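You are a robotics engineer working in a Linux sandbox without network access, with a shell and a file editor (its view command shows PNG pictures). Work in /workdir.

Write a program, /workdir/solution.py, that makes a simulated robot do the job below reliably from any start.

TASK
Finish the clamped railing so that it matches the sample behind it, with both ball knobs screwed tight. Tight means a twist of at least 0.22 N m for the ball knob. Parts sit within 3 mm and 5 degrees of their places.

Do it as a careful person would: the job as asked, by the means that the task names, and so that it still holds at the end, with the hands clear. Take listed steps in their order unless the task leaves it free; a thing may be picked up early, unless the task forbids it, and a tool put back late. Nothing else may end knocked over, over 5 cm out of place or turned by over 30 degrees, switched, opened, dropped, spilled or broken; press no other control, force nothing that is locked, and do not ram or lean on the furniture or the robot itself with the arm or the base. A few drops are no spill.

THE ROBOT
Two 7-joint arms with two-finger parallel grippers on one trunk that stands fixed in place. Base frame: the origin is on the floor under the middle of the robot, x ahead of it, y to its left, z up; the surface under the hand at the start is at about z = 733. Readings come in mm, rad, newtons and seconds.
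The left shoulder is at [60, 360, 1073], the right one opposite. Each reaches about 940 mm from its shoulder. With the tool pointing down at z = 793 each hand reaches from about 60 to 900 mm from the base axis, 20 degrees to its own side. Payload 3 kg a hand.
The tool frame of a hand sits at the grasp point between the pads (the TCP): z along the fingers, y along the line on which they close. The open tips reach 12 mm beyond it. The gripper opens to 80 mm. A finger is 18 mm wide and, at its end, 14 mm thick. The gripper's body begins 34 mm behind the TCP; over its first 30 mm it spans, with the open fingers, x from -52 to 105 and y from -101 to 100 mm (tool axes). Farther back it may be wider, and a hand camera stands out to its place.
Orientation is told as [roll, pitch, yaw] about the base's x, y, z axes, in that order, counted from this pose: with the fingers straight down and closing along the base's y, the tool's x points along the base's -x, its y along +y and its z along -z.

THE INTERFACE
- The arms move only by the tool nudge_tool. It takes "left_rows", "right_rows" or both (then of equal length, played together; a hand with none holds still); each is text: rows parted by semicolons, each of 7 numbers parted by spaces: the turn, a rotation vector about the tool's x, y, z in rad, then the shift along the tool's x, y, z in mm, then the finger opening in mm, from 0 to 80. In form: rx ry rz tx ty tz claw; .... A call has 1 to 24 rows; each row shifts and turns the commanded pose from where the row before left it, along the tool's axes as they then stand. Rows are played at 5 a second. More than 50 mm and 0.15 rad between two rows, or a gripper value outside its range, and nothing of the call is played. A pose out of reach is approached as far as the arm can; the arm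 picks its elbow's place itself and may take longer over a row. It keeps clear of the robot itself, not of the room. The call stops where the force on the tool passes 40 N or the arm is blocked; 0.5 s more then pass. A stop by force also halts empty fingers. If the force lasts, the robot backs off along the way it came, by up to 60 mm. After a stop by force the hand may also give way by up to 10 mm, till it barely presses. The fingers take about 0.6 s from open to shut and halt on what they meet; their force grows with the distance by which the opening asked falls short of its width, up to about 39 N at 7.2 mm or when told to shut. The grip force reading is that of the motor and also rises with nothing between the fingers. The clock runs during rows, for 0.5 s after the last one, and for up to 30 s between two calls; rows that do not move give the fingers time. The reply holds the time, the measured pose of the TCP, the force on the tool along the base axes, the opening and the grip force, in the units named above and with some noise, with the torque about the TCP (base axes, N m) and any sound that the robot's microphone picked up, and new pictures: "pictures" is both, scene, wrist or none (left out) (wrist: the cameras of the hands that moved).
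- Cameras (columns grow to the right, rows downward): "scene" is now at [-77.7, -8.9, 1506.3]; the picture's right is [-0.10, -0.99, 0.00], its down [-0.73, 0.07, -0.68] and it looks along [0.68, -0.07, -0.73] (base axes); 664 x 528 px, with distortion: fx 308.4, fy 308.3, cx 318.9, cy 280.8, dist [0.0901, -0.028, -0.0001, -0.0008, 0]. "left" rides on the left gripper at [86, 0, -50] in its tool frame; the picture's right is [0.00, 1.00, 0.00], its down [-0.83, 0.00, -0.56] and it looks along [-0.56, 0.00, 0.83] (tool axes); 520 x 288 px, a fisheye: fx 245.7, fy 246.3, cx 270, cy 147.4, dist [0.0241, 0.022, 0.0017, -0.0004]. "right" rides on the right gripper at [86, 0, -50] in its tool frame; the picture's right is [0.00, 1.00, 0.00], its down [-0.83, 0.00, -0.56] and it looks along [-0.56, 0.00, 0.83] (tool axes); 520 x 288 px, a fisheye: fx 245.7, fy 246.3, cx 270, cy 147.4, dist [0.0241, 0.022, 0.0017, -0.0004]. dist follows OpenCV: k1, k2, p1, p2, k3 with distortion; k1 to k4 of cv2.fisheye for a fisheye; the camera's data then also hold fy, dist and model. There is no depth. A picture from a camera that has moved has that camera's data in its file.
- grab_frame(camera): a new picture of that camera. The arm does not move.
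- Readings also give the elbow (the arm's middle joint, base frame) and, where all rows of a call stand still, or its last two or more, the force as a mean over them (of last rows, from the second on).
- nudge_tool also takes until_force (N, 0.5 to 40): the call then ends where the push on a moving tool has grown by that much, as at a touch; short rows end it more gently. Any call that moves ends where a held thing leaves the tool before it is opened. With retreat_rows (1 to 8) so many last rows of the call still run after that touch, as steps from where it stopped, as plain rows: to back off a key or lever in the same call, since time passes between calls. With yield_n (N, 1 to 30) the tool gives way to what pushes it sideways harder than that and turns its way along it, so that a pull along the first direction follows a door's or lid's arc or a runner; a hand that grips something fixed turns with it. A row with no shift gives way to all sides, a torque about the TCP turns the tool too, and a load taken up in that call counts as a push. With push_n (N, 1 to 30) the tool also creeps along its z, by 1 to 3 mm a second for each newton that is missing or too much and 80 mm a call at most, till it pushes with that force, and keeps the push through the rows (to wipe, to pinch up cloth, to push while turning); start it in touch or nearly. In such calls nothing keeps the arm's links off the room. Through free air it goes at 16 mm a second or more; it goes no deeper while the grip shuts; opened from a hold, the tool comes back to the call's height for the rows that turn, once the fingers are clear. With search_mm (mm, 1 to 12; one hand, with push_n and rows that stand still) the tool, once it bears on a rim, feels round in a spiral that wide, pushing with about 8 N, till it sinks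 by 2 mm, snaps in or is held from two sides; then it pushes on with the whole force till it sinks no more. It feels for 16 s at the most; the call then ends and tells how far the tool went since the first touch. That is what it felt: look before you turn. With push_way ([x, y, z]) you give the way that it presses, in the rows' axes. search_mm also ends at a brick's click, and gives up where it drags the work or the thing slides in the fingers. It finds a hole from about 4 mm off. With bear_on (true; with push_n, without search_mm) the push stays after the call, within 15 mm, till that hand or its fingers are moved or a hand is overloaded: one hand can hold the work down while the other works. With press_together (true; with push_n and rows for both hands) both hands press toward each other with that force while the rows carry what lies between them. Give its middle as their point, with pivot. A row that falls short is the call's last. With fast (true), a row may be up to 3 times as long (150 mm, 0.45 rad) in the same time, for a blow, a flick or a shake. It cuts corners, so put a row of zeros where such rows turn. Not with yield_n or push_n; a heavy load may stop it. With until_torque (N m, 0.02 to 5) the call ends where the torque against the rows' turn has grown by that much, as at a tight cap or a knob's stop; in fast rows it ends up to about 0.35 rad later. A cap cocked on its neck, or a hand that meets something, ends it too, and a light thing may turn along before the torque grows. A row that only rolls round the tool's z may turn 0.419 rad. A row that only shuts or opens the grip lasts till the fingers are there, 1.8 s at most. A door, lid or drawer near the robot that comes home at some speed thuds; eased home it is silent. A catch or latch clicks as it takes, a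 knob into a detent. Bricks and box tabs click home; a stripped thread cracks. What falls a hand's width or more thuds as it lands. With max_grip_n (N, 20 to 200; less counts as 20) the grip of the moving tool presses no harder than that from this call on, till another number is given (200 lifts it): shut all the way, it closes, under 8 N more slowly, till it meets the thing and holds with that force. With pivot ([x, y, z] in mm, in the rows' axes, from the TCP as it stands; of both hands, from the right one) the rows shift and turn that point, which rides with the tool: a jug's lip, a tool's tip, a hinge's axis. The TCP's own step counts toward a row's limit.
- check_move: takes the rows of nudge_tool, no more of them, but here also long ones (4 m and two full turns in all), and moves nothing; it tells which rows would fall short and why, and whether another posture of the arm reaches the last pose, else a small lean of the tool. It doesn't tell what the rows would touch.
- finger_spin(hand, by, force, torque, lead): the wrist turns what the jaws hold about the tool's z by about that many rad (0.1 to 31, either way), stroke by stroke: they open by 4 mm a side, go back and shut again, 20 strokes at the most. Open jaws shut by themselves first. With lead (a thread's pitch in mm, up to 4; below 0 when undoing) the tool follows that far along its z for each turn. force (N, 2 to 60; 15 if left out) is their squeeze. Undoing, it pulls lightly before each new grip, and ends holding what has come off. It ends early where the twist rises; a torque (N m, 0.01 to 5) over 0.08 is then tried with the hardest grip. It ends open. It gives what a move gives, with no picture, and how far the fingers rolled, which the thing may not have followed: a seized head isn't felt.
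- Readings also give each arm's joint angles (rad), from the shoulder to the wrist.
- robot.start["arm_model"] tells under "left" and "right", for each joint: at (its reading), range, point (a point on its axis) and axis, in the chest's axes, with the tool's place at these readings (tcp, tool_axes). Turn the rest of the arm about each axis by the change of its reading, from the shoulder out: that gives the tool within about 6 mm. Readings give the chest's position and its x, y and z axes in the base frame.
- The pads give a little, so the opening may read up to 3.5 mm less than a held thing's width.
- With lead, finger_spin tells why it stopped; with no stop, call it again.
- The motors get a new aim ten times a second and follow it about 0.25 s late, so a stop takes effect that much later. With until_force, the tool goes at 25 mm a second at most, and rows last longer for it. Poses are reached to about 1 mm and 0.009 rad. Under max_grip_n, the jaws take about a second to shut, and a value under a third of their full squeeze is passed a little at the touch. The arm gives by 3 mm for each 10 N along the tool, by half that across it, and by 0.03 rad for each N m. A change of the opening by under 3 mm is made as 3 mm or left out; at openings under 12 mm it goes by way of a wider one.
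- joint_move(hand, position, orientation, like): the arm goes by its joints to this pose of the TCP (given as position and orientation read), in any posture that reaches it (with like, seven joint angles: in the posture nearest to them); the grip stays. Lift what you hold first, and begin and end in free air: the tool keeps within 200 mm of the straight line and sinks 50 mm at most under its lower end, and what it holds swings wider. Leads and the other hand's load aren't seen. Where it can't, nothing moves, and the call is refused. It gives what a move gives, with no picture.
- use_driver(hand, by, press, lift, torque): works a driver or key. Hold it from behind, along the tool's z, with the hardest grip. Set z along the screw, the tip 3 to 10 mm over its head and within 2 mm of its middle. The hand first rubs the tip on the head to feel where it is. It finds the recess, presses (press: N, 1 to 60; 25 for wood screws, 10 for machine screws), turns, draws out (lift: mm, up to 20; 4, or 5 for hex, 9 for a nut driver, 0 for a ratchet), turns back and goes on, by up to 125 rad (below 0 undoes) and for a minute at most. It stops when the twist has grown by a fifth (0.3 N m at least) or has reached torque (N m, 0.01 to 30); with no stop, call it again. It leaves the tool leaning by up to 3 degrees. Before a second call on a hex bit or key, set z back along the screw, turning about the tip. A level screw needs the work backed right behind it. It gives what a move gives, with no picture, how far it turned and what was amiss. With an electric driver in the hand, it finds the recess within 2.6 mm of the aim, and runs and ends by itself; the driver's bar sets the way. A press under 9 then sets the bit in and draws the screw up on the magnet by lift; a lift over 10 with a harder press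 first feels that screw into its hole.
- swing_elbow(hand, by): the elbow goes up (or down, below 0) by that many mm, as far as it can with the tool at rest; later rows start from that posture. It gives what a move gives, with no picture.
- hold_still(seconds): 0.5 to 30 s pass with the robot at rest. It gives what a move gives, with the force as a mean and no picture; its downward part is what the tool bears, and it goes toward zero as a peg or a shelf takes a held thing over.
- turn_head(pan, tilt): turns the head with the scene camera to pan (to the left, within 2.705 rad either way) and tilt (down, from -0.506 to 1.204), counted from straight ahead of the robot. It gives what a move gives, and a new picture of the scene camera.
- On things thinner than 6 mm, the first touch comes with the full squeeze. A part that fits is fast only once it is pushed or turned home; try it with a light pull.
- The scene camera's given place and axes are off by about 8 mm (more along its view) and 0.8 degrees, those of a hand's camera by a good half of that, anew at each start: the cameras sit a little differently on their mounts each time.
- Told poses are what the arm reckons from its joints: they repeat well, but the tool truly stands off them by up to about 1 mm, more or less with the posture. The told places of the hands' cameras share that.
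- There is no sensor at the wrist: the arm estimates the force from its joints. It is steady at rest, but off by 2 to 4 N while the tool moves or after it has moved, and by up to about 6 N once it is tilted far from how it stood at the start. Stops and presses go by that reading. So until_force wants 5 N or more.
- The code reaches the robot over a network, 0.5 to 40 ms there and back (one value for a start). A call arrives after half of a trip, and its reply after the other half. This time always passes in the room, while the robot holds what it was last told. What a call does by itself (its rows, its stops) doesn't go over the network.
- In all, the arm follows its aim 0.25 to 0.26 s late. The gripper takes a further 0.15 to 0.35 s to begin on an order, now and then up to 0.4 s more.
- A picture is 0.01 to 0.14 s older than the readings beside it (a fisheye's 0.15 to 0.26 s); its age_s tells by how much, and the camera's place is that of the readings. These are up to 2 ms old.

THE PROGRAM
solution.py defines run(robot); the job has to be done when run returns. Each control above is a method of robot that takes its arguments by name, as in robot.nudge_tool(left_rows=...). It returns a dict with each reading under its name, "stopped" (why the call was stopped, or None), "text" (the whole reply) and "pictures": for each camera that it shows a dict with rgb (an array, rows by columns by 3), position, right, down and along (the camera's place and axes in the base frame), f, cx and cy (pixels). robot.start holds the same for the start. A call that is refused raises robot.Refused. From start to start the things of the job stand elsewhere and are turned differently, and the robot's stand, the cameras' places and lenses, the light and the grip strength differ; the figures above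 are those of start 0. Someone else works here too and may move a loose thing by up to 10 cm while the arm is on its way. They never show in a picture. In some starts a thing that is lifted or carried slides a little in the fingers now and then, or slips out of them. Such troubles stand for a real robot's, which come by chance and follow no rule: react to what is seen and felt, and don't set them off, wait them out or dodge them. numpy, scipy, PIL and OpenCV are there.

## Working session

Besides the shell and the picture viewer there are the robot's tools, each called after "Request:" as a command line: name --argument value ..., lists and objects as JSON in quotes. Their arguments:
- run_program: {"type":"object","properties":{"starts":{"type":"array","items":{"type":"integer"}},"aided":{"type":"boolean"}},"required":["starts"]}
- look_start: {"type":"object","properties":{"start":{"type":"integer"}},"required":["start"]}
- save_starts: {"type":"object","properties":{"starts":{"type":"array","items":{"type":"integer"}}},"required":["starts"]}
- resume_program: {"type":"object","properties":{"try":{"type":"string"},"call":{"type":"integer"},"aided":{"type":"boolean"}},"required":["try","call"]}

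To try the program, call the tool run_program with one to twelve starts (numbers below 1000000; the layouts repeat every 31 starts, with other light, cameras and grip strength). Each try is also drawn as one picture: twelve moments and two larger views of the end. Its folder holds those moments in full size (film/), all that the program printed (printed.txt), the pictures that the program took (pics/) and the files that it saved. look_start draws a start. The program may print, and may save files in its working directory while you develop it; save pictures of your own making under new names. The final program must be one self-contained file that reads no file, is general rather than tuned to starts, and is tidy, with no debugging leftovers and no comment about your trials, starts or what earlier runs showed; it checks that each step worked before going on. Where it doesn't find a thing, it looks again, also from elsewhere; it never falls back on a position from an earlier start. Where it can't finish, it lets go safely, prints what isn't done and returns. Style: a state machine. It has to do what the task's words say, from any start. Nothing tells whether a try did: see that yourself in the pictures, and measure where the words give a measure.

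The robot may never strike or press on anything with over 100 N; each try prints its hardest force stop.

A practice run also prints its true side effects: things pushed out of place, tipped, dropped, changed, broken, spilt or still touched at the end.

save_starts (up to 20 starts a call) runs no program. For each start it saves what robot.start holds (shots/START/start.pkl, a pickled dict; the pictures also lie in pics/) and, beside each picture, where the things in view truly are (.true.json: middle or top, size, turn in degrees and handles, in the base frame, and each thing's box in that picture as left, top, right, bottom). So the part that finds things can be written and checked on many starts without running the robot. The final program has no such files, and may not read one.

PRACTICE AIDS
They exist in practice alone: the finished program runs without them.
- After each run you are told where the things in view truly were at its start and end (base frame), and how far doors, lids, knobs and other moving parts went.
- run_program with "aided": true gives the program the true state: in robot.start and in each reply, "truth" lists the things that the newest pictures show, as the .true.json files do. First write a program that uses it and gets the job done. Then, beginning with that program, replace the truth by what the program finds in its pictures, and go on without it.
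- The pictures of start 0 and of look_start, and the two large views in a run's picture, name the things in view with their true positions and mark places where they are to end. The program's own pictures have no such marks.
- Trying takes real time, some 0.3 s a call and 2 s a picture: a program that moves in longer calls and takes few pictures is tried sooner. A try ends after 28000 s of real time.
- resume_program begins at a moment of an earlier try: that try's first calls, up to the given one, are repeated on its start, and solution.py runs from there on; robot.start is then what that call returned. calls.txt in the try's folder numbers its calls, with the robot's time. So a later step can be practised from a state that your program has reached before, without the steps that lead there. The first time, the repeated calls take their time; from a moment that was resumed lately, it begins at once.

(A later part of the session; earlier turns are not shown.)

```bash
cd /workdir/dev; cat src/03_view.py src/04_find.py
```

```text
# ---------------------------------------------------------------- cameras and pictures

@dataclass
class Camera:
    """What is learnt about a camera: the colour of the table in it, and how it sits off its told pose."""
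    spread: np.ndarray
    white: np.ndarray = None
    offset: np.ndarray = field(default_factory=lambda: np.zeros(6))
    mount: np.ndarray = field(default_factory=pose)

    def adjust(self, offset):
        self.offset, self.mount = offset, pose(offset[:3], turn(offset[3:]))


def tint(rgb, colour):
    """How much a colour, taken relative to the table's, looks like a material (0 to 1)."""
    logs = np.log(np.maximum(rgb, 0) + 0.02)
    red, yellow = logs[..., 0] - logs[..., 1], logs[..., 1] - logs[..., 2]
    if colour == "brown":
        return ramp(red - 0.45 * yellow, 0.06, 0.14)
    if colour == "teal":
        return ramp(-red, 0.08, 0.22)
    return ramp(red + yellow, 0.2, 0.34) * ramp(red, 0.04, 0.1) * ramp(-red, -0.36, -0.26)


def told_pose(picture):
    left, _, right = np.linalg.svd(np.array([picture["right"], picture["down"], picture["along"]], float).T)
    return pose(picture["position"], left @ right)


class View:
    """A picture with its camera's pose and lens, and the boxes of the robot that may hide things in it."""

    def __init__(self, picture, told, camera, robot_boxes):
        self.told, self.camera, self.robot_boxes = told, camera, robot_boxes
        self.focal = np.array([picture["f"], picture.get("fy", picture["f"])])
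        self.centre = np.array([picture["cx"], picture["cy"]])
        self.dist = np.append(picture.get("dist", []), np.zeros(5))
        self.fisheye = picture.get("model") == "fisheye"
        self.rgb = np.asarray(picture["rgb"], np.float32)
        if camera.white is None:
            table = grid(np.arange(350, 900, 20), np.arange(-500, 500, 20), [TABLE])
            pixels, seen = self.project(table)
            seen &= ~hidden(self.eye, table, robot_boxes, 10)
            camera.white = np.median(self.sample(pixels[seen]), axis=0)
        self.rgb, self.tints = self.rgb / camera.white, {}

    @property
    def pose(self):
        return self.told @ self.camera.mount

    @property
    def eye(self):
        return place(self.pose)

    def project(self, points):
        """The pixels of points, and which of them lie in the picture."""
        own = self.pose
        x, y, z = np.moveaxis((points - place(own)) @ axes(own), -1, 0)
        k = self.dist
        if self.fisheye:
            radius = np.hypot(x, y) + 1e-9
            angle = np.arctan2(radius, z)
            scale = angle * np.polyval([k[3], k[2], k[1], k[0], 1], angle ** 2) / radius
            flat, ahead = np.stack([x * scale, y * scale], -1), angle < 1.3
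        else:
            x, y = x / np.maximum(z, 1), y / np.maximum(z, 1)
            r2 = x * x + y * y
            scale = np.polyval([k[4], k[1], k[0], 1], r2)
            flat = np.stack([x * scale + 2 * k[2] * x * y + k[3] * (r2 + 2 * x * x),
                             y * scale + k[2] * (r2 + 2 * y * y) + 2 * k[3] * x * y], -1)
            ahead = (z > 1) & (r2 < 2)
        pixels = flat * self.focal + self.centre
        size = np.array(self.rgb.shape[1::-1])
        return pixels, ahead & ((pixels > 3) & (pixels < size - 4)).all(-1)

    def sample(self, pixels, image=None):
        """The picture, or an image of its size, between its pixels."""
        image = self.rgb if image is None else image
        count = pixels[..., 0].size
        flat = np.zeros((count // 1024 + 1, 1024, 2), np.float32)
        flat.reshape(-1, 2)[:count] = np.clip(pixels.reshape(-1, 2), -1, 2000)
        out = cv2.remap(image, flat, None, cv2.INTER_LINEAR, borderMode=cv2.BORDER_REPLICATE)
        return out.reshape((-1,) + image.shape[2:])[:count].reshape(pixels.shape[:-1] + image.shape[2:])

    def tinted(self, colour):
        if colour not in self.tints:
            self.tints[colour] = tint(cv2.GaussianBlur(self.rgb, (0, 0), 0.7), colour).astype(np.float32)
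        return self.tints[colour]

    def mm_per_pixel(self, points):
        return np.linalg.norm(points - self.eye, axis=-1) / self.focal[0]


# ---------------------------------------------------------------- fitting a shape to its edges

def outline(shape, eye):
    """Points on a shape's outline and on the rims of its holes, with tangents, outward ways and colours."""
    points, tangents, first, second = np.moveaxis(shape.edges, 1, 0)
    sight = points - eye
    keep = (np.sum(sight * first, 1) * np.sum(sight * second, 1) < 0) & np.isin(shape.edge_colours, list(CHROMA))
    points, tangents, colours = points[keep], tangents[keep], shape.edge_colours[keep]
    outward = unit(np.cross(tangents, sight[keep]))
    outward *= np.sign(np.sum(outward * (first + second)[keep], 1))[:, None]
    rays = points + outward * (0.6 + 0.004 * np.linalg.norm(sight[keep], axis=1))[:, None] - eye
    free = np.ones(len(points), bool)
    for piece in shape.pieces:
        slope, height = rays @ piece.planes[:, :3].T, piece.planes @ np.append(eye, 1)
        meet = -height / np.where(np.abs(slope) < 1e-9, 1e-9, slope)
        free &= np.where(slope < 0, meet, 0).max(1) > np.where(slope >= 0, meet, np.inf).min(1)
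    parts = [(points[free], tangents[free], outward[free], colours[free])]
    ring = yawed(np.linspace(0, 2 * np.pi, 20, endpoint=False))
    for hole in shape.holes:
        if unit(eye - hole[:3])[2] > 0.35:
            rim = hole[:3] + hole[3] * ring[:, :, 0]
            seen = ~hidden(eye, rim + 2 * UP, (shape.middles, shape.halves), 0.5)
            parts.append((rim[seen], ring[seen, :, 1], ring[seen, :, 0], np.full(seen.sum(), "hole")))
    return [np.concatenate(column) for column in zip(*parts)]


CHROMA = {"brown": np.array([1, -1.45, 0.45]), "teal": np.array([-1, 1, 0]), "pale": np.array([0.6, 0, -0.6])}


@dataclass
class Edges:
    """Outline points of a shape in one view and where the picture has an edge beside each."""
    view: View
    points: np.ndarray
    normals: np.ndarray
    targets: np.ndarray
    weights: np.ndarray
    due: np.ndarray

    def misses(self, at):
        return np.sum((self.view.project(carried(at, self.points))[0] - self.targets) * self.normals, 1)


def find_edges(view, shape, at, boxes, reach):
    """Looks across a shape's outline, reach mm either way, for a step from its colour to another."""
    points, tangents, outward, colours = outline(shape, carried(inverse(at), view.eye[None])[0])
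    world = carried(at, points)
    pixels, seen = view.project(world)
    seen[seen] = ~hidden(view.eye, world[seen], joined(boxes, view.robot_boxes))
    points, tangents, outward, colours, world, pixels = (
        column[seen] for column in (points, tangents, outward, colours, world, pixels))
    along = unit(view.project(carried(at, points + 0.1 * tangents))[0] - pixels)
    normals = along[:, ::-1] * [1, -1]
    normals *= np.sign(np.sum(normals * (view.project(carried(at, points + 0.1 * outward))[0] - pixels), 1))[:, None]
    span = np.clip(reach / view.mm_per_pixel(world), 1.5, 24)
    steps = np.arange(-2 * np.ceil(span.max(initial=2)) - 6, 2 * np.ceil(span.max(initial=2)) + 7) / 2
    lines = pixels[:, None] + steps[:, None] * normals[:, None]
    rgb = sum(view.sample(lines + side * along[:, None]) for side in (-1, 0, 1)) / 3
    count = len(steps) - 12

    def window(*offsets):
        return sum(rgb[:, 6 + k:6 + k + count] for k in offsets) / len(offsets)

    inner, outer, step = window(-5, -4, -3, -2), window(2, 3, 4, 5), window(-2, -1) - window(1, 2)
    gate, strength = np.zeros((2,) + inner.shape[:2])
    for colour in np.unique(colours):
        own = colours == colour
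        if colour == "hole":
            gate[own] = ramp(1 - inner[own, :, 0] / (outer[own, :, 0] + 0.01), 0.15, 0.4)
            strength[own] = np.maximum(-step[own, :, 0], 0)
        else:
            gate[own] = ramp(tint(inner[own], colour) - tint(outer[own], colour), 0.15, 0.7)
            strength[own] = np.maximum(step[own] @ CHROMA[colour], 0) + 0.25 * np.abs(step[own].mean(-1))
    offsets = steps[6:-6]
    peak = np.zeros(gate.shape, bool)
    peak[:, 1:-1] = (strength[:, 1:-1] >= strength[:, :-2]) & (strength[:, 1:-1] > strength[:, 2:])
    near = np.abs(offsets) / span[:, None]
    merit = gate * np.sqrt(strength) * peak * np.exp(-0.7 * near ** 2) * (near <= 1)
    best, row = np.clip(merit.argmax(1), 1, count - 2), np.arange(len(points))
    before, top, after = (strength[row, best + k] for k in (-1, 0, 1))
    found = offsets[best] + 0.25 * np.clip((after - before) / (2 * top - before - after + 1e-9), -1, 1)
    weights = gate[row, best] * (merit[row, best] > 0)
    alike = np.zeros(len(points))
    for colour in set(colours) & set(CHROMA):
        alike[colours == colour] = tint(outer[colours == colour, count // 2], colour)
    behind = hidden(view.eye, world + 600 * unit(world - view.eye), boxes) & (alike > 0.5)
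    return Edges(view, points, normals, pixels + found[:, None] * normals, weights, ~behind)


@dataclass
class Fit:
    pose: np.ndarray
    support: float
    count: int
    error: float


def nudged(at, step):
    return pose(place(at) + step[:3], turn(step[3:]) @ axes(at))


def fit_shape(shape, guess, views, boxes, prior, reaches=(12, 7, 4, 2.5), calibrate=()):
    """Moves a shape, and the mounts of the cameras to calibrate, till its outline lies on the edges.

    prior(pose) gives residuals, in standard deviations, for what is known without the pictures.
    """
    at, swell = guess, 0.0
    for reach in reaches:
        found = [e for e in (find_edges(view, shape, at, boxes, reach) for view in views) if len(e.points)]
        if not found:
            return Fit(guess, 0.0, 0, np.inf)
        scales = np.concatenate([np.clip(0.35 * reach / e.view.mm_per_pixel(carried(at, e.points)), 0.7, 8) for e in found])
        weights = np.concatenate([e.weights / np.sqrt(1 + e.weights.sum() / 60) for e in found])

        def residuals(step):
            mounts = [camera.offset for camera in calibrate]
            for k, camera in enumerate(calibrate):
                camera.adjust(mounts[k] + step[7 + 6 * k:13 + 6 * k])
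            moved = nudged(at, step[:6])
            out = np.concatenate([e.misses(moved) + swell + step[6] for e in found]
                                 + [prior(moved), [(swell + step[6]) / 0.15], step[:6] / [30, 30, 30, 0.5, 0.5, 0.5]]
                                 + [camera.offset / camera.spread for camera in calibrate])
            for camera, mount in zip(calibrate, mounts):
                camera.adjust(mount)
            return out

        probes = np.array([0.05] * 3 + [5e-4] * 3 + [0.05] + ([0.05] * 3 + [2e-4] * 3) * len(calibrate))
        base = residuals(0 * probes)
        slopes = np.stack([(residuals(probe) - base) / probe.sum() for probe in np.diag(probes)], 1)
        step, trust = 0 * probes, np.ones(len(base))
        for loose in (2, 1.5, 1, 1, 1):
            trust[:len(weights)] = weights / (1 + ((base + slopes @ step)[:len(weights)] / (loose * scales)) ** 2) ** 2
            step = -np.linalg.solve((slopes.T * trust) @ slopes, (slopes.T * trust) @ base)
        at, swell = nudged(at, step[:6]), swell + step[6]
        for k, camera in enumerate(calibrate):
            camera.adjust(camera.offset + step[7 + 6 * k:13 + 6 * k])
    good = np.concatenate([e.weights > 0.3 for e in found]) & (np.abs(base + slopes @ step)[:len(weights)] < 1.5 * scales)
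    due = good | np.concatenate([e.due for e in found])
    spread = np.linalg.inv((slopes.T * trust) @ slopes)[:3, :3]
    return Fit(at, good.sum() / max(due.sum(), 1), int(good.sum()), float(np.sqrt(np.linalg.eigvalsh(spread)[-1])))


def near_prior(known, shift, twist):
    """A pose lies near a known one, by so many mm along and rad about its own axes."""
    back = inverse(known)

    def prior(at):
        change = back @ at
        return np.concatenate([place(change) / shift, turn_vector(axes(change)) / twist])
    return prior


def level_prior(height, axis_rise=1.0, give=0.7):
    """A thing rests with its origin at this height and its z axis rising by this sine."""
    def prior(at):
        lean = at[:2, 2] if axis_rise == 1 else [at[2, 2] - axis_rise]
        return np.append(np.divide(lean, 0.006 * give), (at[2, 3] - height) / give)
    return prior
# ---------------------------------------------------------------- finding things

def tint_at(views, points, colour):
    """How much some points show a colour, in each view; and in which views they can be seen."""
    shown, seen = [], []
    for view in views:
        pixels, inside = view.project(points)
        shown.append(view.sample(pixels, view.tinted(colour)))
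        seen.append(inside)
    return np.array(shown), np.array(seen)


def distinct_best(poses, scores, count, apart):
    best = []
    for k in np.argsort(-scores)[:4000]:
        if all(np.linalg.norm(place(poses[k]) - place(other)) > apart for other in best):
            best.append(poses[k])
        if len(best) == count:
            break
    return best


def likely_poses(views, poses, inside, outside, colour, count):
    """The poses at which some points of a thing show its colour most, and points beside it least."""
    shown, seen = tint_at(views, carried(poses, np.concatenate([inside, outside])), colour)
    mean = (shown * seen).sum(0) / (seen.sum(0) + 0.2)
    return distinct_best(poses, mean[:, :len(inside)].mean(1) - mean[:, len(inside):].mean(1), count, 25)


def crosswise_poses(xs, ys, height):
    x, y, yaw = grid(xs, ys, np.radians(np.arange(60, 121, 6))).T
    return pose(np.stack([x, y, 0 * x + height], 1), yawed(yaw))


FRAME_INSIDE = np.concatenate([grid(np.arange(-140, 141, 56), [0], [-8]), grid([-POST_X, POST_X], [0], [30, 80, 130])])
FRAME_OUTSIDE = np.concatenate([grid([-215, -140, 140, 215], [0], [70, 125]), grid([-120, 0, 120], [45], [-FRAME_FOOT])])


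def find_frame(view):
    """The frame's pose in a picture of the whole table, or None."""
    height = TABLE + FRAME_FOOT
    poses = crosswise_poses(np.arange(500, 900, 12), np.arange(-600, 601, 12), height)
    fits = [fit_shape(FRAME, guess, [view], solids([]), level_prior(height), (20, 14, 9, 6))
            for guess in likely_poses([view], poses, FRAME_INSIDE, FRAME_OUTSIDE, "brown", 5)]
    best = max(fits, key=lambda fit: fit.support)
    return best.pose if best.support > 0.55 and best.count > 100 else None


def find_sample(views, frame):
    """The pose of the finished railing that stands behind the frame, or None."""
    height = TABLE + SAMPLE_FOOT
    x, y, _ = place(frame)
    poses = crosswise_poses(x + np.arange(130, 450, 12), y + np.arange(-350, 351, 12), height)
    inside = np.concatenate([FRAME_INSIDE, grid(np.arange(-160, 161, 64), [0], [163]), grid([-POST_X, POST_X], [0], [204])])
    outside = np.concatenate([grid([-222, -145, 145, 222], [0], [80, 115]), grid([-120, 0, 120], [0], [205])])
    boxes = solids([Thing(FRAME, frame)])
    fits = [fit_shape(SAMPLE, guess, views, boxes, level_prior(height, give=2), (18, 12, 7, 4))
            for guess in likely_poses(views[:1], poses, inside, outside, "brown", 3)]
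    best = max(fits, key=lambda fit: fit.support)
    return best.pose if best.support > 0.45 else None


def read_sample(views, sample, boxes):
    """The shape of the sample's baluster in each slot and whether its foot is down; None if unclear."""
    def share(points, colour):
        shown, seen = tint_at(views, points, colour)
        weights = np.array([inside * ~hidden(view.eye, points, joined(boxes, view.robot_boxes)) / view.mm_per_pixel(points) ** 2
                            * (abs(unit(view.eye - points[0]) @ sample[:3, 0]) < 0.6) for view, inside in zip(views, seen)])
        return (shown * weights).sum() / weights.sum() if weights.sum() > 0.2 else np.nan

    pattern = []
    for x in SLOT_X:
        middle = carried(sample, grid([x], [0], np.arange(40, 101, 10)))
        brown, teal = share(middle, "brown"), share(middle, "teal")
        low, high = (share(carried(sample, grid([x - 12.5, x + 12.5], [0], 75 + s + np.arange(-8, 9, 4))), "brown") for s in (-31, 31))
        if teal > brown + 0.3:
            pattern.append((BOBBIN, True))
        elif brown > teal + 0.3 and abs(low - high) > 0.2:
            pattern.append((VASE, low > high))
        else:
            return None
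    return pattern


def settle(shape, guess, views, boxes, reaches=(12, 7, 4, 2.5)):
    """Fits a loose part: as resting on the table, unless its edges show that it is propped up or tilted."""
    free = fit_shape(shape, guess, views, boxes, near_prior(guess, 15, 0.3), reaches)
    if shape in LYING and abs(guess[2, 2]) < 0.7:
        height, rise = LYING[shape]
    else:
        height, rise = STANDING.get(shape, guess[2, 3] - TABLE), 1
    level = fit_shape(shape, guess if free.support < 0.6 else free.pose, views, boxes, level_prior(TABLE + height, rise), reaches[1:])
    return level if level.count >= 0.93 * free.count else free


class TableMap:
    """The colours that some views show just above the table, without the things already known."""
    CELL, HEIGHT = 3.0, TABLE + 16

    def __init__(self, views, centre, known):
        self.views, self.corner = views, centre[:2] - [450, 660]
        self.size = (290, 440)
        points = grid(*[self.corner[k] + self.CELL * np.arange(self.size[k]) for k in (0, 1)], [self.HEIGHT])
        self.points = points.reshape(*self.size, 3)
        self.tints, self.weights = {colour: [] for colour in CHROMA}, []
        for view in views:
            pixels, seen = view.project(self.points)
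            for colour, maps in self.tints.items():
                maps.append(view.sample(pixels, view.tinted(colour)))
            steepness = unit(view.eye - self.points)[..., 2]
            self.weights.append((seen * ramp(steepness, 0.2, 0.7) / view.mm_per_pixel(self.points)).astype(np.float32))
            self.blank(view, self.weights[-1], carried(view.robot_boxes[0], view.robot_boxes[1][:, None] * grid(*[(-1, 1)] * 3)))
        for thing in known:
            self.explain(thing)

    def blank(self, view, weights, pieces):
        eye = view.eye
        for corners in pieces:
            if corners[:, 2].min() < eye[2] - 10:
                stretch = (eye[2] - self.HEIGHT) / np.maximum(eye[2] - corners[:, 2:], 10)
                cells = (eye[:2] + (corners[:, :2] - eye[:2]) * stretch - self.corner) / self.CELL
                hull = cv2.convexHull(np.round(cells[:, ::-1]).astype(np.int32))
                cv2.fillConvexPoly(weights, hull, 0)
                cv2.polylines(weights, [hull], True, 0, 2)

    def explain(self, thing):
        for view, weights in zip(self.views, self.weights):
            self.blank(view, weights, [carried(thing.pose, piece.corners) for piece in thing.shape.pieces])

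    def evidence(self, colour):
        """From -1 where the views deny a thing of this colour to 1 where they all show one; 0 if unseen."""
        total = sum(self.weights)
        shown = sum(w * t for w, t in zip(self.weights, self.tints[colour]))
        return (2 * shown / (shown + 2.5 * (total - shown) + 1e-6) - 1) * total / (total + 0.05)

    def guesses(self, shape, colour, lying, count):
        """The resting poses at which a shape covers most of a colour and has least of it round it."""
        evidence, best, best_yaw = self.evidence(colour), np.full(self.size, -np.inf), np.zeros(self.size)
        radius = int(np.abs(shape.skin).max() / self.CELL) + 6
        yaws = [0] if shape is KNOB else np.radians(np.arange(0, 360, 6) if shape is VASE else np.arange(0, 180, 4))
        for yaw in yaws:
            body, at = np.zeros((2 * radius + 1,) * 2, np.float32), resting(shape, 0, 0, yaw, lying)
            for piece in shape.pieces:
                if piece.colour == colour:
                    cells = carried(at, piece.corners)[:, 1::-1] / self.CELL + radius
                    cv2.fillConvexPoly(body, cv2.convexHull(np.round(cells).astype(np.int32)), 1)
            ring = cv2.dilate(body, np.ones((9, 9))) - cv2.dilate(body, np.ones((3, 3)))
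            score = cv2.filter2D(evidence, -1, body / body.sum() - 0.5 * ring / ring.sum(), borderType=cv2.BORDER_CONSTANT)
            best_yaw[score > best], best = yaw, np.maximum(best, score)
        near = np.flatnonzero(best > 0.15)
        if not len(near):
            return []
        x, y, _ = self.points.reshape(-1, 3)[near].T
        return distinct_best(resting(shape, x, y, best_yaw.ravel()[near], lying), best.ravel()[near], count, 30)

    def standing_guesses(self, colour, height, count, known):
        """Places where a baluster of this colour may stand with its middle at a height."""
        feet = self.points[::2, ::2] * [1, 1, 0] + height * UP
        shown, seen = tint_at(self.views, feet[:, :, None] + grid([0], [0], [-55, -22, 0, 22, 65]), colour)
        score = ((shown * seen).sum(0) / (seen.sum(0) + 0.5)).mean(-1)
        score -= 1.5 * cv2.GaussianBlur(score, (0, 0), 6)
        boxes, halves = solids(known)
        taken = (np.abs(carried(inverse(boxes), feet.reshape(-1, 3))) < halves[:, None] + 15).all(-1).any(0)
        return distinct_best(pose(feet.reshape(-1, 3)), np.where(taken, -1, score.ravel()), count, 30)


def overlaps(shape, at, things):
    """Whether the core of a part at this pose would lie inside other things."""
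    boxes, halves = solids(things)
    inner = carried(inverse(boxes), carried(at, place(shape.middles)))
    return (np.abs(inner) < halves[:, None] - 3).all(-1).any(0).mean() > 0.2


def trusted(fit):
    return fit.support > 0.55 and fit.count >= 25


def guesses_for(shape, table, known):
    """Poses at which to try a shape, in each way in which it can rest."""
    colour = shape.pieces[-1].colour
    guesses = table.guesses(shape, colour, shape in (VASE, BOBBIN), 3)
    if shape is BOBBIN:
        return table.standing_guesses(colour, TABLE + STANDING[BOBBIN], 3, known) + guesses
    if shape is VASE:
        return guesses + [pose(place(g), yawed(np.pi) @ axes(g)) for g in guesses]
    if shape is KNOB:
        return guesses + [resting(KNOB, *place(g)[:2], yaw, True) for g in guesses[:2] for yaw in np.arange(6) * np.pi / 3]
    return guesses


def nearest_views(views, position, count=7):
    return sorted(views, key=lambda view: np.linalg.norm(view.eye - position) + 1e4 * (not view.project(position)[1]))[:count]


def find_parts(views, frame, known, wanted):
    """Finds things of the wanted shapes on the table, the plainest first."""
    table, found, wanted = TableMap(views, place(frame), known), [], list(wanted)
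    for least, shape in itertools.product((0.75, 0.55, 0.55), (BOBBIN, LONG_RACK, SHORT_RACK, RAIL, KNOB, VASE)):
        while shape in wanted:
            boxes, fits = solids(known + found), []
            for guess in guesses_for(shape, table, known + found):
                fit = settle(shape, guess, nearest_views(views, place(guess)), boxes)
                if trusted(fit) and fit.support > least and not overlaps(shape, fit.pose, known + found):
                    fits.append(fit)
                    if shape is not VASE or fit.support > 0.85:
                        break
            if not fits:
                break
            found.append(Thing(shape, max(fits, key=lambda fit: fit.support).pose))
            table.explain(found[-1])
            wanted.remove(shape)
    return found
```

```bash
cd /workdir/dev; cat src/05_arm.py src/06_grips.py
```

```text
# ---------------------------------------------------------------- room to move in

LINK_GAP = 6.0


class Terrain:
    """The heights of things over the table, once for each of several margins round them."""
    MARGINS = np.array([1, 2.5, 4, 7, 12, 20, 35])
    CORNER, CELLS = np.array([200, -1000]), np.array([1000, 1900])

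    def __init__(self, things):
        self.boxes = solids(things)
        self.heights = np.full((len(self.MARGINS), *self.CELLS), 15, np.uint16)
        ring = yawed(np.linspace(0, 2 * np.pi, 16, endpoint=False))[:, :2, 0]
        corners = [carried(t.pose, piece.corners) for t in things for piece in t.shape.pieces]
        for points in sorted(corners, key=lambda c: c[:, 2].max()):
            foot = cv2.convexHull((points[:, :2] - self.CORNER).astype(np.float32))
            for margin, layer in zip(self.MARGINS, self.heights):
                wide = (foot + (margin - 0.5) * ring).reshape(-1, 2)[:, ::-1]
                height = 10 * max(points[:, 2].max() - TABLE + margin, 1.5)
                cv2.fillConvexPoly(layer, cv2.convexHull(np.round(wide * 8).astype(np.int32)), height, shift=3)

    def room(self, clouds):
        """The widest margin that each cloud of points keeps from the things; 0 where it touches."""
        cells = np.clip(np.round(clouds[..., :2] - self.CORNER).astype(np.int32), 0, self.CELLS - 1)
        index = (cells[..., 0] * self.CELLS[1] + cells[..., 1]).reshape(-1, clouds.shape[-2])
        heights = 10 * (clouds[..., 2] - TABLE).reshape(index.shape)
        room, left = np.zeros(len(index)), np.arange(len(index))
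        for margin, layer in zip(self.MARGINS, self.heights):
            left = left[(heights[left] > layer.ravel()[index[left]]).all(1)]
            room[left] = margin
        return room.reshape(clouds.shape[:-2])

    def link_room(self, links):
        """How far the balls that stand for an arm's links keep from the things and the table."""
        room = links[..., 2] - TABLE
        for box, half in zip(*self.boxes):
            if box[2, 3] + np.abs(box[2, :3]) @ half > links[..., 2].min(initial=np.inf) - 100:
                outside = np.maximum(np.abs((links - place(box)) @ axes(box)) - half, 0)
                room = np.minimum(room, np.linalg.norm(outside, axis=-1))
        return (room - Arm.BALLS[:, -1]).min(-1)


# ---------------------------------------------------------------- an arm

class Arm:
    """Predicts the postures that the arm takes when its tool is led along a path."""
    NEUTRAL = np.array([0, -0.2, 0, 2.2, 0, 1.15, 0])
    STRETCHED_ELBOW = 0.62
    # Offsets from the wrist toward the elbow, the bulge of the forearm, the tool's axis and its tip; radius.
    BALLS = np.array([(384, 0, 0, 0, 65), (300, 0, 0, 0, 62), (230, 0, 0, 0, 60), (170, 25, 0, 0, 58), (110, 65, 0, 0, 48),
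                      (55, 82, 0, 0, 46), (0, 85, 0, 0, 54), (0, 40, 0, 0, 52), (0, 0, 0, 0, 52), (0, 0, 44, 0, 50),
                      (0, 0, 88, -40, 48), (0, 0, 88, 10, 50), (0, 0, 88, 60, 48)])

    def __init__(self, model, chest):
        self.zero, self.limits = np.array(model["at"]), np.array(model["range"])
        self.limits[3, 0] = self.STRETCHED_ELBOW
        self.points = carried(chest, np.array(model["point"]))
        self.axes = unit(np.array(model["axis"]) @ axes(chest).T)
        self.tool = chest @ pose(model["tcp"], np.array(model["tool_axes"]).T)
        self.skews = np.cross(np.eye(3), self.axes[:, None])
        self.shoulder = self.points[0]
        self.neutral = np.append(self.NEUTRAL[:6], self.limits[6].mean())
        tool, _, joint_axes = self.forward(self.neutral[None])
        self.middle_yaw = np.arctan2(-tool[0, 1, 0], -tool[0, 0, 0])
        self.yaw_signs = np.sign(joint_axes[0, [0, 6], 2])

    def forward(self, joints):
        """Tool poses, and a point on and the direction of each joint's axis."""
        rotation, shift = np.tile(np.eye(3), (len(joints), 1, 1)), np.zeros((len(joints), 3))
        points, directions = np.empty((2, len(joints), 7, 3))
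        angles = (joints - self.zero).T[:, :, None, None]
        for k, (skew, sine, cosine) in enumerate(zip(self.skews, np.sin(angles), np.cos(angles))):
            points[:, k], directions[:, k] = rotation @ self.points[k] + shift, rotation @ self.axes[k]
            rotation = rotation @ (np.eye(3) + sine * skew + (1 - cosine) * (skew @ skew))
            shift = points[:, k] - rotation @ self.points[k]
        return pose(shift, rotation) @ self.tool, points, directions

    def approach(self, joints, goals, rounds):
        """Least joint motion toward the goal poses; also gives how far off they remain, in mm."""
        for _ in range(rounds):
            tools, points, directions = self.forward(joints)
            twist = np.cross(axes(tools), axes(goals), axis=1).sum(2) / 2
            error = np.concatenate([(place(goals) - place(tools)) / 1000, twist], 1)
            slopes = np.concatenate([np.cross(directions, place(tools)[:, None] - points) / 1000, directions], 2)
            damped = np.swapaxes(slopes, 1, 2) @ slopes + 2e-5 * np.eye(6)
            step = (slopes @ np.linalg.solve(damped, error[..., None]))[..., 0]
            joints = joints + step / np.maximum(1, np.abs(step).max(1, keepdims=True) / 0.35)
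        return joints, np.linalg.norm(error * [1000, 1000, 1000, 200, 200, 200], axis=1)

    def slack(self, joints):
        return np.minimum(joints - self.limits[:, 0], self.limits[:, 1] - joints).min(-1)

    def links(self, joints):
        """The middles of the balls that stand for the forearm and the wrist."""
        tools, points, directions = self.forward(joints)
        wrist, tip, side = points[:, 5], tools[:, :3, 2], np.sign(self.shoulder[1])
        ways = [side * directions[:, 4], -side * directions[:, 5], unit(np.cross(tip, np.cross(place(tools) - wrist, tip))), tip]
        return wrist[:, None] + self.BALLS[:, :4] @ np.stack(ways, 1)

    def bearing(self, positions):
        return np.arctan2(positions[..., 1] - self.shoulder[1], positions[..., 0] - self.shoulder[0])

    def course(self, tools):
        """Poses as position, lean from straight down, and yaw within the wrist's range."""
        lean = shortest_turn(-UP, tools[..., :3, 2])
        level = turn(-lean) @ axes(tools)
        middle = self.middle_yaw + self.bearing(place(tools))
        yaw = middle + wrapped(np.arctan2(-level[..., 1, 0], -level[..., 0, 0]) - middle)
        return np.concatenate([place(tools), lean[..., :2], yaw[..., None]], -1)

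    @staticmethod
    def poses(course):
        lean = np.concatenate([course[..., 3:5], 0 * course[..., :1]], -1)
        return pose(course[..., :3], turn(lean) @ yawed(course[..., 5]) @ TOOL_DOWN)

    def drawn_in(self, course, height):
        """The same yaw with the tool straight down at an easy reach, where it can roll freely."""
        out = course[..., :2] - self.shoulder[:2]
        easy = course.copy()
        easy[..., :2] = self.shoulder[:2] + unit(out) * np.clip(np.linalg.norm(out, axis=-1, keepdims=True), 400, 620)
        easy[..., 2], easy[..., 3:5] = height, 0
        return easy

    def solve(self, tools):
        """Postures for poses, as reached from the neutral one, and their slack (below 0: out of reach)."""
        goal = self.course(tools)
        easy, bearing = self.drawn_in(goal, 1000), self.bearing(goal)
        joints = np.tile(self.neutral, (len(goal), 1))
        joints[:, [0, 6]] += self.yaw_signs * np.stack([bearing, goal[:, 5] - bearing - self.middle_yaw], 1)
        for share in np.linspace(0, 1, 7):
            joints, _ = self.approach(joints, self.poses(easy + share * (goal - easy)), 2)
        joints, miss = self.approach(joints, tools, 4)
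        return joints, np.where(miss < 1, self.slack(joints), -1)

    def follow(self, joints, path):
        """The postures along a path, or None where the arm cannot keep to it."""
        least, postures = min(0.02, self.slack(joints) - 0.03), [joints[None]]
        for goal in path:
            posture, miss = self.approach(postures[-1], goal[None], 3)
            if miss[0] > 3 or self.slack(posture[0]) < least or np.abs(posture - postures[-1]).max() > 0.5:
                return None
            postures.append(posture)
        return np.concatenate(postures[1:])


def steps_along(corners, stride, twist):
    """A course through some corners, cut into steps of at most stride mm and twist rad."""
    steps = []
    for a, b in zip(corners, corners[1:]):
        spin = np.linalg.norm(b[3:5] - a[3:5]) + abs(b[5] - a[5])
        count = int(np.ceil(max(np.linalg.norm(b[:3] - a[:3]) / stride, spin / twist)))
        steps += [a + (b - a) * k / count for k in range(1, count + 1)]
    return np.array(steps or corners[-1:])


def clear_of_arm(links, tools, other_arm):
    """Whether an arm's links and hand keep away from the points along the other arm."""
    own = np.concatenate([links, carried(tools, np.array([[0, -60, -60], [0, 60, -60], [60, 0, -40]]))], 1)
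    return np.linalg.norm(own[:, :, None] - other_arm, axis=-1).min((1, 2)) > 170


def find_route(arm, joints, start, goal, cloud, terrain, other_arm, pace):
    """The shortest of some ways up, over and down that the arm can follow with room all round."""
    first, last = arm.course(start), arm.course(goal)
    lowest = max(first[2], last[2])

    def raised(course, height):
        return np.concatenate([course[:2], [max(height, course[2])], course[3:]])

    ways = [[first, last]]
    for height in [lowest, lowest + 40] + [h for h in (920, 1000, 1070, 1130, 1200) if h > lowest + 60]:
        for up, down in itertools.product((height, first[2] + 40, 0), (height, last[2] + 40, 0)):
            ends = raised(first, min(up, height)), raised(last, min(down, height))
            easy = arm.drawn_in(first, height), arm.drawn_in(last, height)
            ways += [[first, ends[0], *middle, ends[1], last] for middle in ([], easy[:1], easy[1:], easy)]
    distinct = {np.round(steps_along(way, 60, 0.3), 1).tobytes(): way for way in ways}
    fallback = None
    for way in sorted(distinct.values(), key=lambda way: len(steps_along(way, 20, 0.06))):
        fine = steps_along(way, 16, 0.08)
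        passing = np.minimum(*(np.abs((fine - end) * [1, 1, 0, 200, 200, 200]).max(1) for end in (first, last)))
        clouds = carried(arm.poses(fine), cloud)
        room = np.minimum(terrain.room(clouds), clouds[..., 2].min(1) - TABLE)
        if (room < np.minimum(7, passing / 4 - 1)).any():
            continue
        roomy = (room >= np.minimum(20, passing / 4 - 1)).all()
        if fallback is not None and not roomy:
            continue
        path = arm.poses(steps_along(way, *pace))
        postures = arm.follow(joints, path)
        if postures is None:
            continue
        links = arm.links(postures)
        if (terrain.link_room(links) > LINK_GAP).all() and clear_of_arm(links, path, other_arm)[len(path) // 8:].all():
            if roomy:
                return path
            fallback = path
    return fallback
# ---------------------------------------------------------------- ways to grip a part

@dataclass(eq=False)
class Grip:
    """The tool's pose in a part's axes, the width between the pads, and how much this grip is liked.

    A skewed grip sets the fingers askew over a lying part, span apart, and turns it square as they shut.
    """
    tool: np.ndarray
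    width: float
    span: float
    skew: np.ndarray
    merit: float
    pitch: float
    along: float


def grips_on(shape, choices, skews=(0,), back=2.0, to_shape=np.eye(4)):
    """Grips at places along a part's axis, pitched toward its foot, that keep the hand off the part."""
    def span(skin):
        return 2 * np.abs(skin[(np.abs(skin[:, 0]) < 10.5) & (skin[:, 2] < 12), 1]).max()

    grips, points = [], shape.edges[:, 0]
    for (along, degrees, merit), flip, skew in itertools.product(choices, (1, -1), np.radians(skews)):
        pitch = np.radians(degrees)
        z, x = -np.array([np.cos(pitch), 0, np.sin(pitch)]), flip * np.array([np.sin(pitch), 0, -np.cos(pitch)])
        tool = to_shape @ pose(along * UP - back * z, np.array([x, np.cross(z, x), z]).T)
        squared = pose(along * UP, turn([skew, 0, 0])) @ pose(-along * UP)
        before, after = carried(inverse(squared @ tool), points), carried(inverse(tool), points)
        both = np.concatenate([before, after])
        if span(before) < 72 and not any(((both > low - 3) & (both < high + 3)).all(1).any() for low, high in HAND_BODY):
            grips.append(Grip(tool, span(after), span(before), squared, merit - 1.5 * skew ** 2 - back / 15, pitch, along))
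    return grips


def baluster_grips(shape, places):
    """The usual grips on a baluster, and the awkward ones for where it lies hemmed in."""
    crosswise = [(along, degrees, merit - abs(degrees) / 100) for along, merit in places for degrees in range(-30, 31, 15)]
    usual = grips_on(shape, crosswise + [(71, 45, 0), (-71, -45, -0.5), (71, 60, 0), (71, 75, 0), (71, 90, 0.2)])
    return usual, grips_on(shape, crosswise, range(-60, 61, 10), 6.0)


GRIPS, AWKWARD_GRIPS = {}, {}
GRIPS[VASE], AWKWARD_GRIPS[VASE] = baluster_grips(VASE, [(-31, 0.3), (0, 0), (36, 0), (71, -0.3), (-71, -0.3)])
GRIPS[BOBBIN], AWKWARD_GRIPS[BOBBIN] = baluster_grips(BOBBIN, [(0, 0.3), (42, 0), (71, -0.3)])
GRIPS[KNOB] = grips_on(KNOB, [(0, degrees, degrees / 180) for degrees in (45, 60, 75, 90)])
GRIPS[RAIL] = grips_on(RAIL, [(along, degrees, -abs(along) / 60 - abs(degrees) / 40)
                              for along in range(-60, 61, 20) for degrees in (0, -10, 10, -20, 20, -30, 30)],
                       to_shape=pose(rotation=np.array([[0, 0, 1], [0, -1, 0], [1, 0, 0]])))
SAME_POSES = {BOBBIN: [pose(), pose(rotation=turn([np.pi, 0, 0]))], RAIL: [pose(), pose(rotation=yawed(np.pi))]}
GAPS = (2.5, 4, 7, 12)


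def pressing_grips(along, radius):
    """Shut fingertips set on a lying baluster, with their end level in the way that it rolls."""
    poses = [(pitch, yaw) for yaw in (0, np.pi) for pitch in (0, -0.25, 0.25, -0.5, 0.5)]
    poses += [(0, yaw) for yaw in np.radians([-150, -120, -90, -60, -30, 30, 60, 90, 120, 150])]
    down = pose(rotation=turn([0, -np.pi / 2, 0]))
    return [Grip(pose([radius + 9 * abs(np.sin(pitch)), 0, along], turn([yaw, 0, 0]) @ turn([0, pitch, 0])) @ down @ pose(-12 * UP),
                 0, 0, pose(), -abs(pitch) - abs(np.sin(yaw)), pitch, along) for pitch, yaw in poses]


PRESSES = {VASE: pressing_grips(-31, 17), BOBBIN: pressing_grips(0, 14)}


def fitting_grips(seat):
    """The grips with which a part can be put into its seat."""
    grips, up = GRIPS[seat.shape], seat.local[2, 2]
    if seat.shape is KNOB:
        return [g for g in grips if g.pitch > 1.5]
    return grips if seat.shape is RAIL else [g for g in grips if up * g.along > 60 and up * g.pitch > 0.5]


def upright(at):
    return np.abs(at[..., 2, 2]) > 0.8


def spun_level(at):
    """A round part's pose, spun about its axis till its x axis points as far up as it can."""
    return at @ pose(rotation=yawed(np.arctan2(at[..., 2, 1], at[..., 2, 0])))


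def spins(shape, at, coarse=False):
    """The turns about its axis by which a grip on a part can be shifted."""
    if not shape.round:
        degrees = [0]
    elif upright(at).all():
        degrees = np.arange(0, 360, 45 if coarse else 10)
    else:
        degrees = [0] if coarse else np.arange(-24, 25, 6)
    return pose(rotation=yawed(np.radians(degrees)))


def off_table(tools):
    """Draws tools back along their fingers, by a few mm at most, till the tips clear the table."""
    tips = carried(tools, grid([-9, 9], [-30, 30], [12]))[..., 2].min(-1)
    back = np.clip((TABLE + 3.5 - tips) / np.maximum(-tools[..., 2, 2], 0.3), 0, 6)
    return shifted(tools, -back[..., None] * tools[..., :3, 2])


def way_out(tools):
    """The steepest way up in the plane of the pads."""
    return unit(UP - tools[..., :3, 1] * tools[..., 2, 1, None])


def footprint(shape, poses):
    """A part's points, brought down to where anything that stands beside it is met."""
    return carried(poses, shape.cloud) * [1, 1, 0] + (TABLE + 6) * UP


@dataclass
class Hold:
    """A hand at a grip on a part."""
    hand: str
    grip: Grip
    part_pose: np.ndarray
    tool: np.ndarray
    opening: float
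    score: float


GOOD, FAIR = 1.0, -0.3


def best_score(holds):
    return max((hold.score for hold in holds), default=-np.inf)


class Planner:
    """Finds holds on parts, and free spots on the table from which a part can be fitted."""

    def __init__(self, arms):
        self.arms, self.failed = arms, []

    @staticmethod
    def ease(tools, width, terrain):
        """How far hands may be off before they touch anything, and the opening that allows most."""
        ease, opening = np.zeros(len(tools)), np.zeros(len(tools))
        left = np.flatnonzero((tools[:, 2, 2] < -0.45) & (terrain.room(carried(tools, finger_cloud(width + 5))) > 0))
        body = carried(tools[left], BODY_CLOUD)
        body_room = np.minimum(terrain.room(body), 2 * (body[..., 2].min(1, initial=np.inf) - TABLE - 2))
        for gap in np.minimum(GAPS, (80 - width) / 2):
            fingers = terrain.room(carried(tools[left], finger_cloud(width + 2 * gap)))
            room = np.minimum(np.minimum(fingers, body_room), gap)
            better = room > ease[left]
            ease[left[better]], opening[left[better]] = room[better], width + 2 * gap
        return ease, opening

    def rate(self, hand, tools, ease, terrain, lift):
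        """Scores for tool poses that the arm reaches, also lift mm higher; minus infinity for the others."""
        arm, scores = self.arms[hand], np.full(len(tools), -np.inf)
        left = np.flatnonzero((ease > 0) & (np.linalg.norm(place(tools) - arm.shoulder, axis=1) < 1000))
        if len(left):
            joints, slack = arm.solve(tools[left])
            above, miss = arm.approach(joints, shifted(tools[left], lift * UP), 4)
            slack = np.where(miss < 1, np.minimum(slack, arm.slack(above)), -1)
            room = terrain.link_room(arm.links(joints)) - LINK_GAP
            good = (slack > 0.04) & (room > 2)
            merit = (np.log(ease[left]) + 0.7 * np.log(np.clip(slack, 0.01, 0.4) / 0.4) + 0.5 * np.log(np.clip(room, 1, 25) / 25)
                     - np.abs(tools[left, 2, 1]) - 0.1 * np.abs(joints[:, [2, 4, 6]]).sum(1))
            scores[left[good]] = merit[good]
        for failed in self.failed:
            scores -= 0.8 * (np.abs((tools - failed) * [50, 50, 50, 1]).max((1, 2)) < 20)
        return scores

    def holds(self, shape, at, terrain, grips=None, hands=HANDS, each=1):
        """The best hold or holds of each hand with each grip on a part at a pose, best first."""
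        starts = at @ np.array(SAME_POSES.get(shape, [pose()]))
        starts = spun_level(starts) if shape.round else starts
        grips = GRIPS[shape] if grips is None else grips
        poses = np.array([((starts @ grip.skew)[:, None] @ spins(shape, at)).reshape(-1, 4, 4) for grip in grips])
        tools = off_table(poses @ np.array([grip.tool for grip in grips])[:, None])
        ease, opening = np.swapaxes([self.ease(t, grip.span, terrain) for t, grip in zip(tools, grips)], 0, 1)
        holds = []
        for hand in hands:
            scores = self.rate(hand, tools.reshape(-1, 4, 4), ease.ravel(), terrain, 35).reshape(ease.shape)
            holds += [Hold(hand, grip, poses[g, k], tools[g, k], opening[g, k], scores[g, k] + grip.merit)
                      for g, grip in enumerate(grips) for k in np.argsort(-scores[g])[:each] if scores[g, k] > -np.inf]
        return sorted(holds, key=lambda hold: -hold.score)

    def best_at(self, hold, shape, spots, terrain):
        """The best score of a hold's hand and grip on a part at each of some spots."""
        turns = spins(shape, spots, coarse=True)
        tools = off_table(spots[:, None] @ turns @ hold.grip.tool).reshape(-1, 4, 4)
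        ease = self.ease(tools, hold.grip.width, terrain)[0]
        return self.rate(hold.hand, tools, ease * (ease >= 4), terrain, 35).reshape(len(spots), -1).max(1)

    def picks(self, part, terrain):
        """The holds on a loose part; the awkward ones too where the usual ones are poor."""
        holds = self.holds(part.shape, part.pose, terrain)
        if best_score(holds) < GOOD and part.shape in AWKWARD_GRIPS and not upright(part.pose):
            holds += self.holds(part.shape, part.pose, terrain, AWKWARD_GRIPS[part.shape])
        return sorted(holds, key=lambda hold: -hold.score)

    @staticmethod
    def free_spots(shape, frame, terrain):
        """Resting poses on the table before the frame, with room round the part; and that room."""
        yaws = {KNOB: [0], RAIL: [-30, -15, 0, 15, 30, 150, 165, 180, 195, 210]}.get(shape, range(0, 360, 30))
        x, y, yaw = grid(np.arange(-400, 401, 40), np.arange(80, 340, 30), np.radians(yaws)).T
        spots = frame @ shifted(resting(shape, x, y, yaw, shape in PRESSES), -place(frame)[2] * UP)
        clouds = footprint(shape, spots)
        room = terrain.room(clouds)
        local = carried(inverse(frame), clouds)
        free = (room >= 20) & (np.abs(local[..., 0]).max(1) < 470) & (local[..., 1].max(1) < 350)
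        return spots[free], room[free]

    def way_stations(self, part, holds, fits, frame, terrain):
        """Pairs of a hold and a spot to lay the part with it, best where one of the fits takes it up again."""
        spots, room = self.free_spots(part.shape, frame, terrain)
        if not len(spots):
            return []
        later = np.max([self.best_at(fit, part.shape, spots, terrain) + fit.score for fit in fits] + [0 * room - 20], axis=0)
        later += np.log(room) - np.linalg.norm(place(spots) - place(part.pose), axis=1) / 600
        options = []
        for hold in holds:
            near = np.linalg.norm(place(spots)[:, :2] - self.arms[hold.hand].shoulder[:2], axis=1) < 800
            best = np.argsort(np.where(near, -later, np.inf))[:200]
            scores = self.best_at(hold, part.shape, spots[best], terrain) + later[best] + 3 * hold.score
            options += [(scores[k], hold, spots[best[k]]) for k in np.argsort(-scores)[:12] if scores[k] > -np.inf]
        return [option[1:] for option in sorted(options, key=lambda option: -option[0])]

    def rolls(self, part, terrain):
        """Presses that roll a lying baluster to where it is easier to pick, each with its stroke and that pick's score."""
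        across, options = unit(np.cross(part.pose[:3, 2], UP)), []
        for way in (across, -across):
            reached = []
            for distance in (6, 10, 14, 20, 28, 40):
                there = shifted(part.pose, distance * way)
                if terrain.room(footprint(part.shape, there)) < 2.5:
                    break
                reached.append((best_score(self.picks(Thing(part.shape, there), terrain)) - distance / 40, distance))
            score, distance = max(reached, default=(-np.inf, 0))
            for grip, hand in itertools.product(PRESSES[part.shape] if score > -np.inf else [], HANDS):
                tool = spun_level(part.pose) @ grip.tool
                track = min(distance, 10 + 8 * abs(tool[:3, 1] @ way))
                ends = shifted(tool, np.outer([-0.5, 0.5, 1.5], track * way))
                ease = terrain.room(carried(ends, hand_cloud(0)))
                merit = self.rate(hand, ends, np.minimum(ease, 7), terrain, 35).min() + grip.merit
                if merit > -np.inf:
                    options.append((score + merit / 4, Hold(hand, grip, part.pose, ends[0], 0, score), 2 * track * way))
        return [option[1:] for option in sorted(options, key=lambda option: -option[0])]
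```

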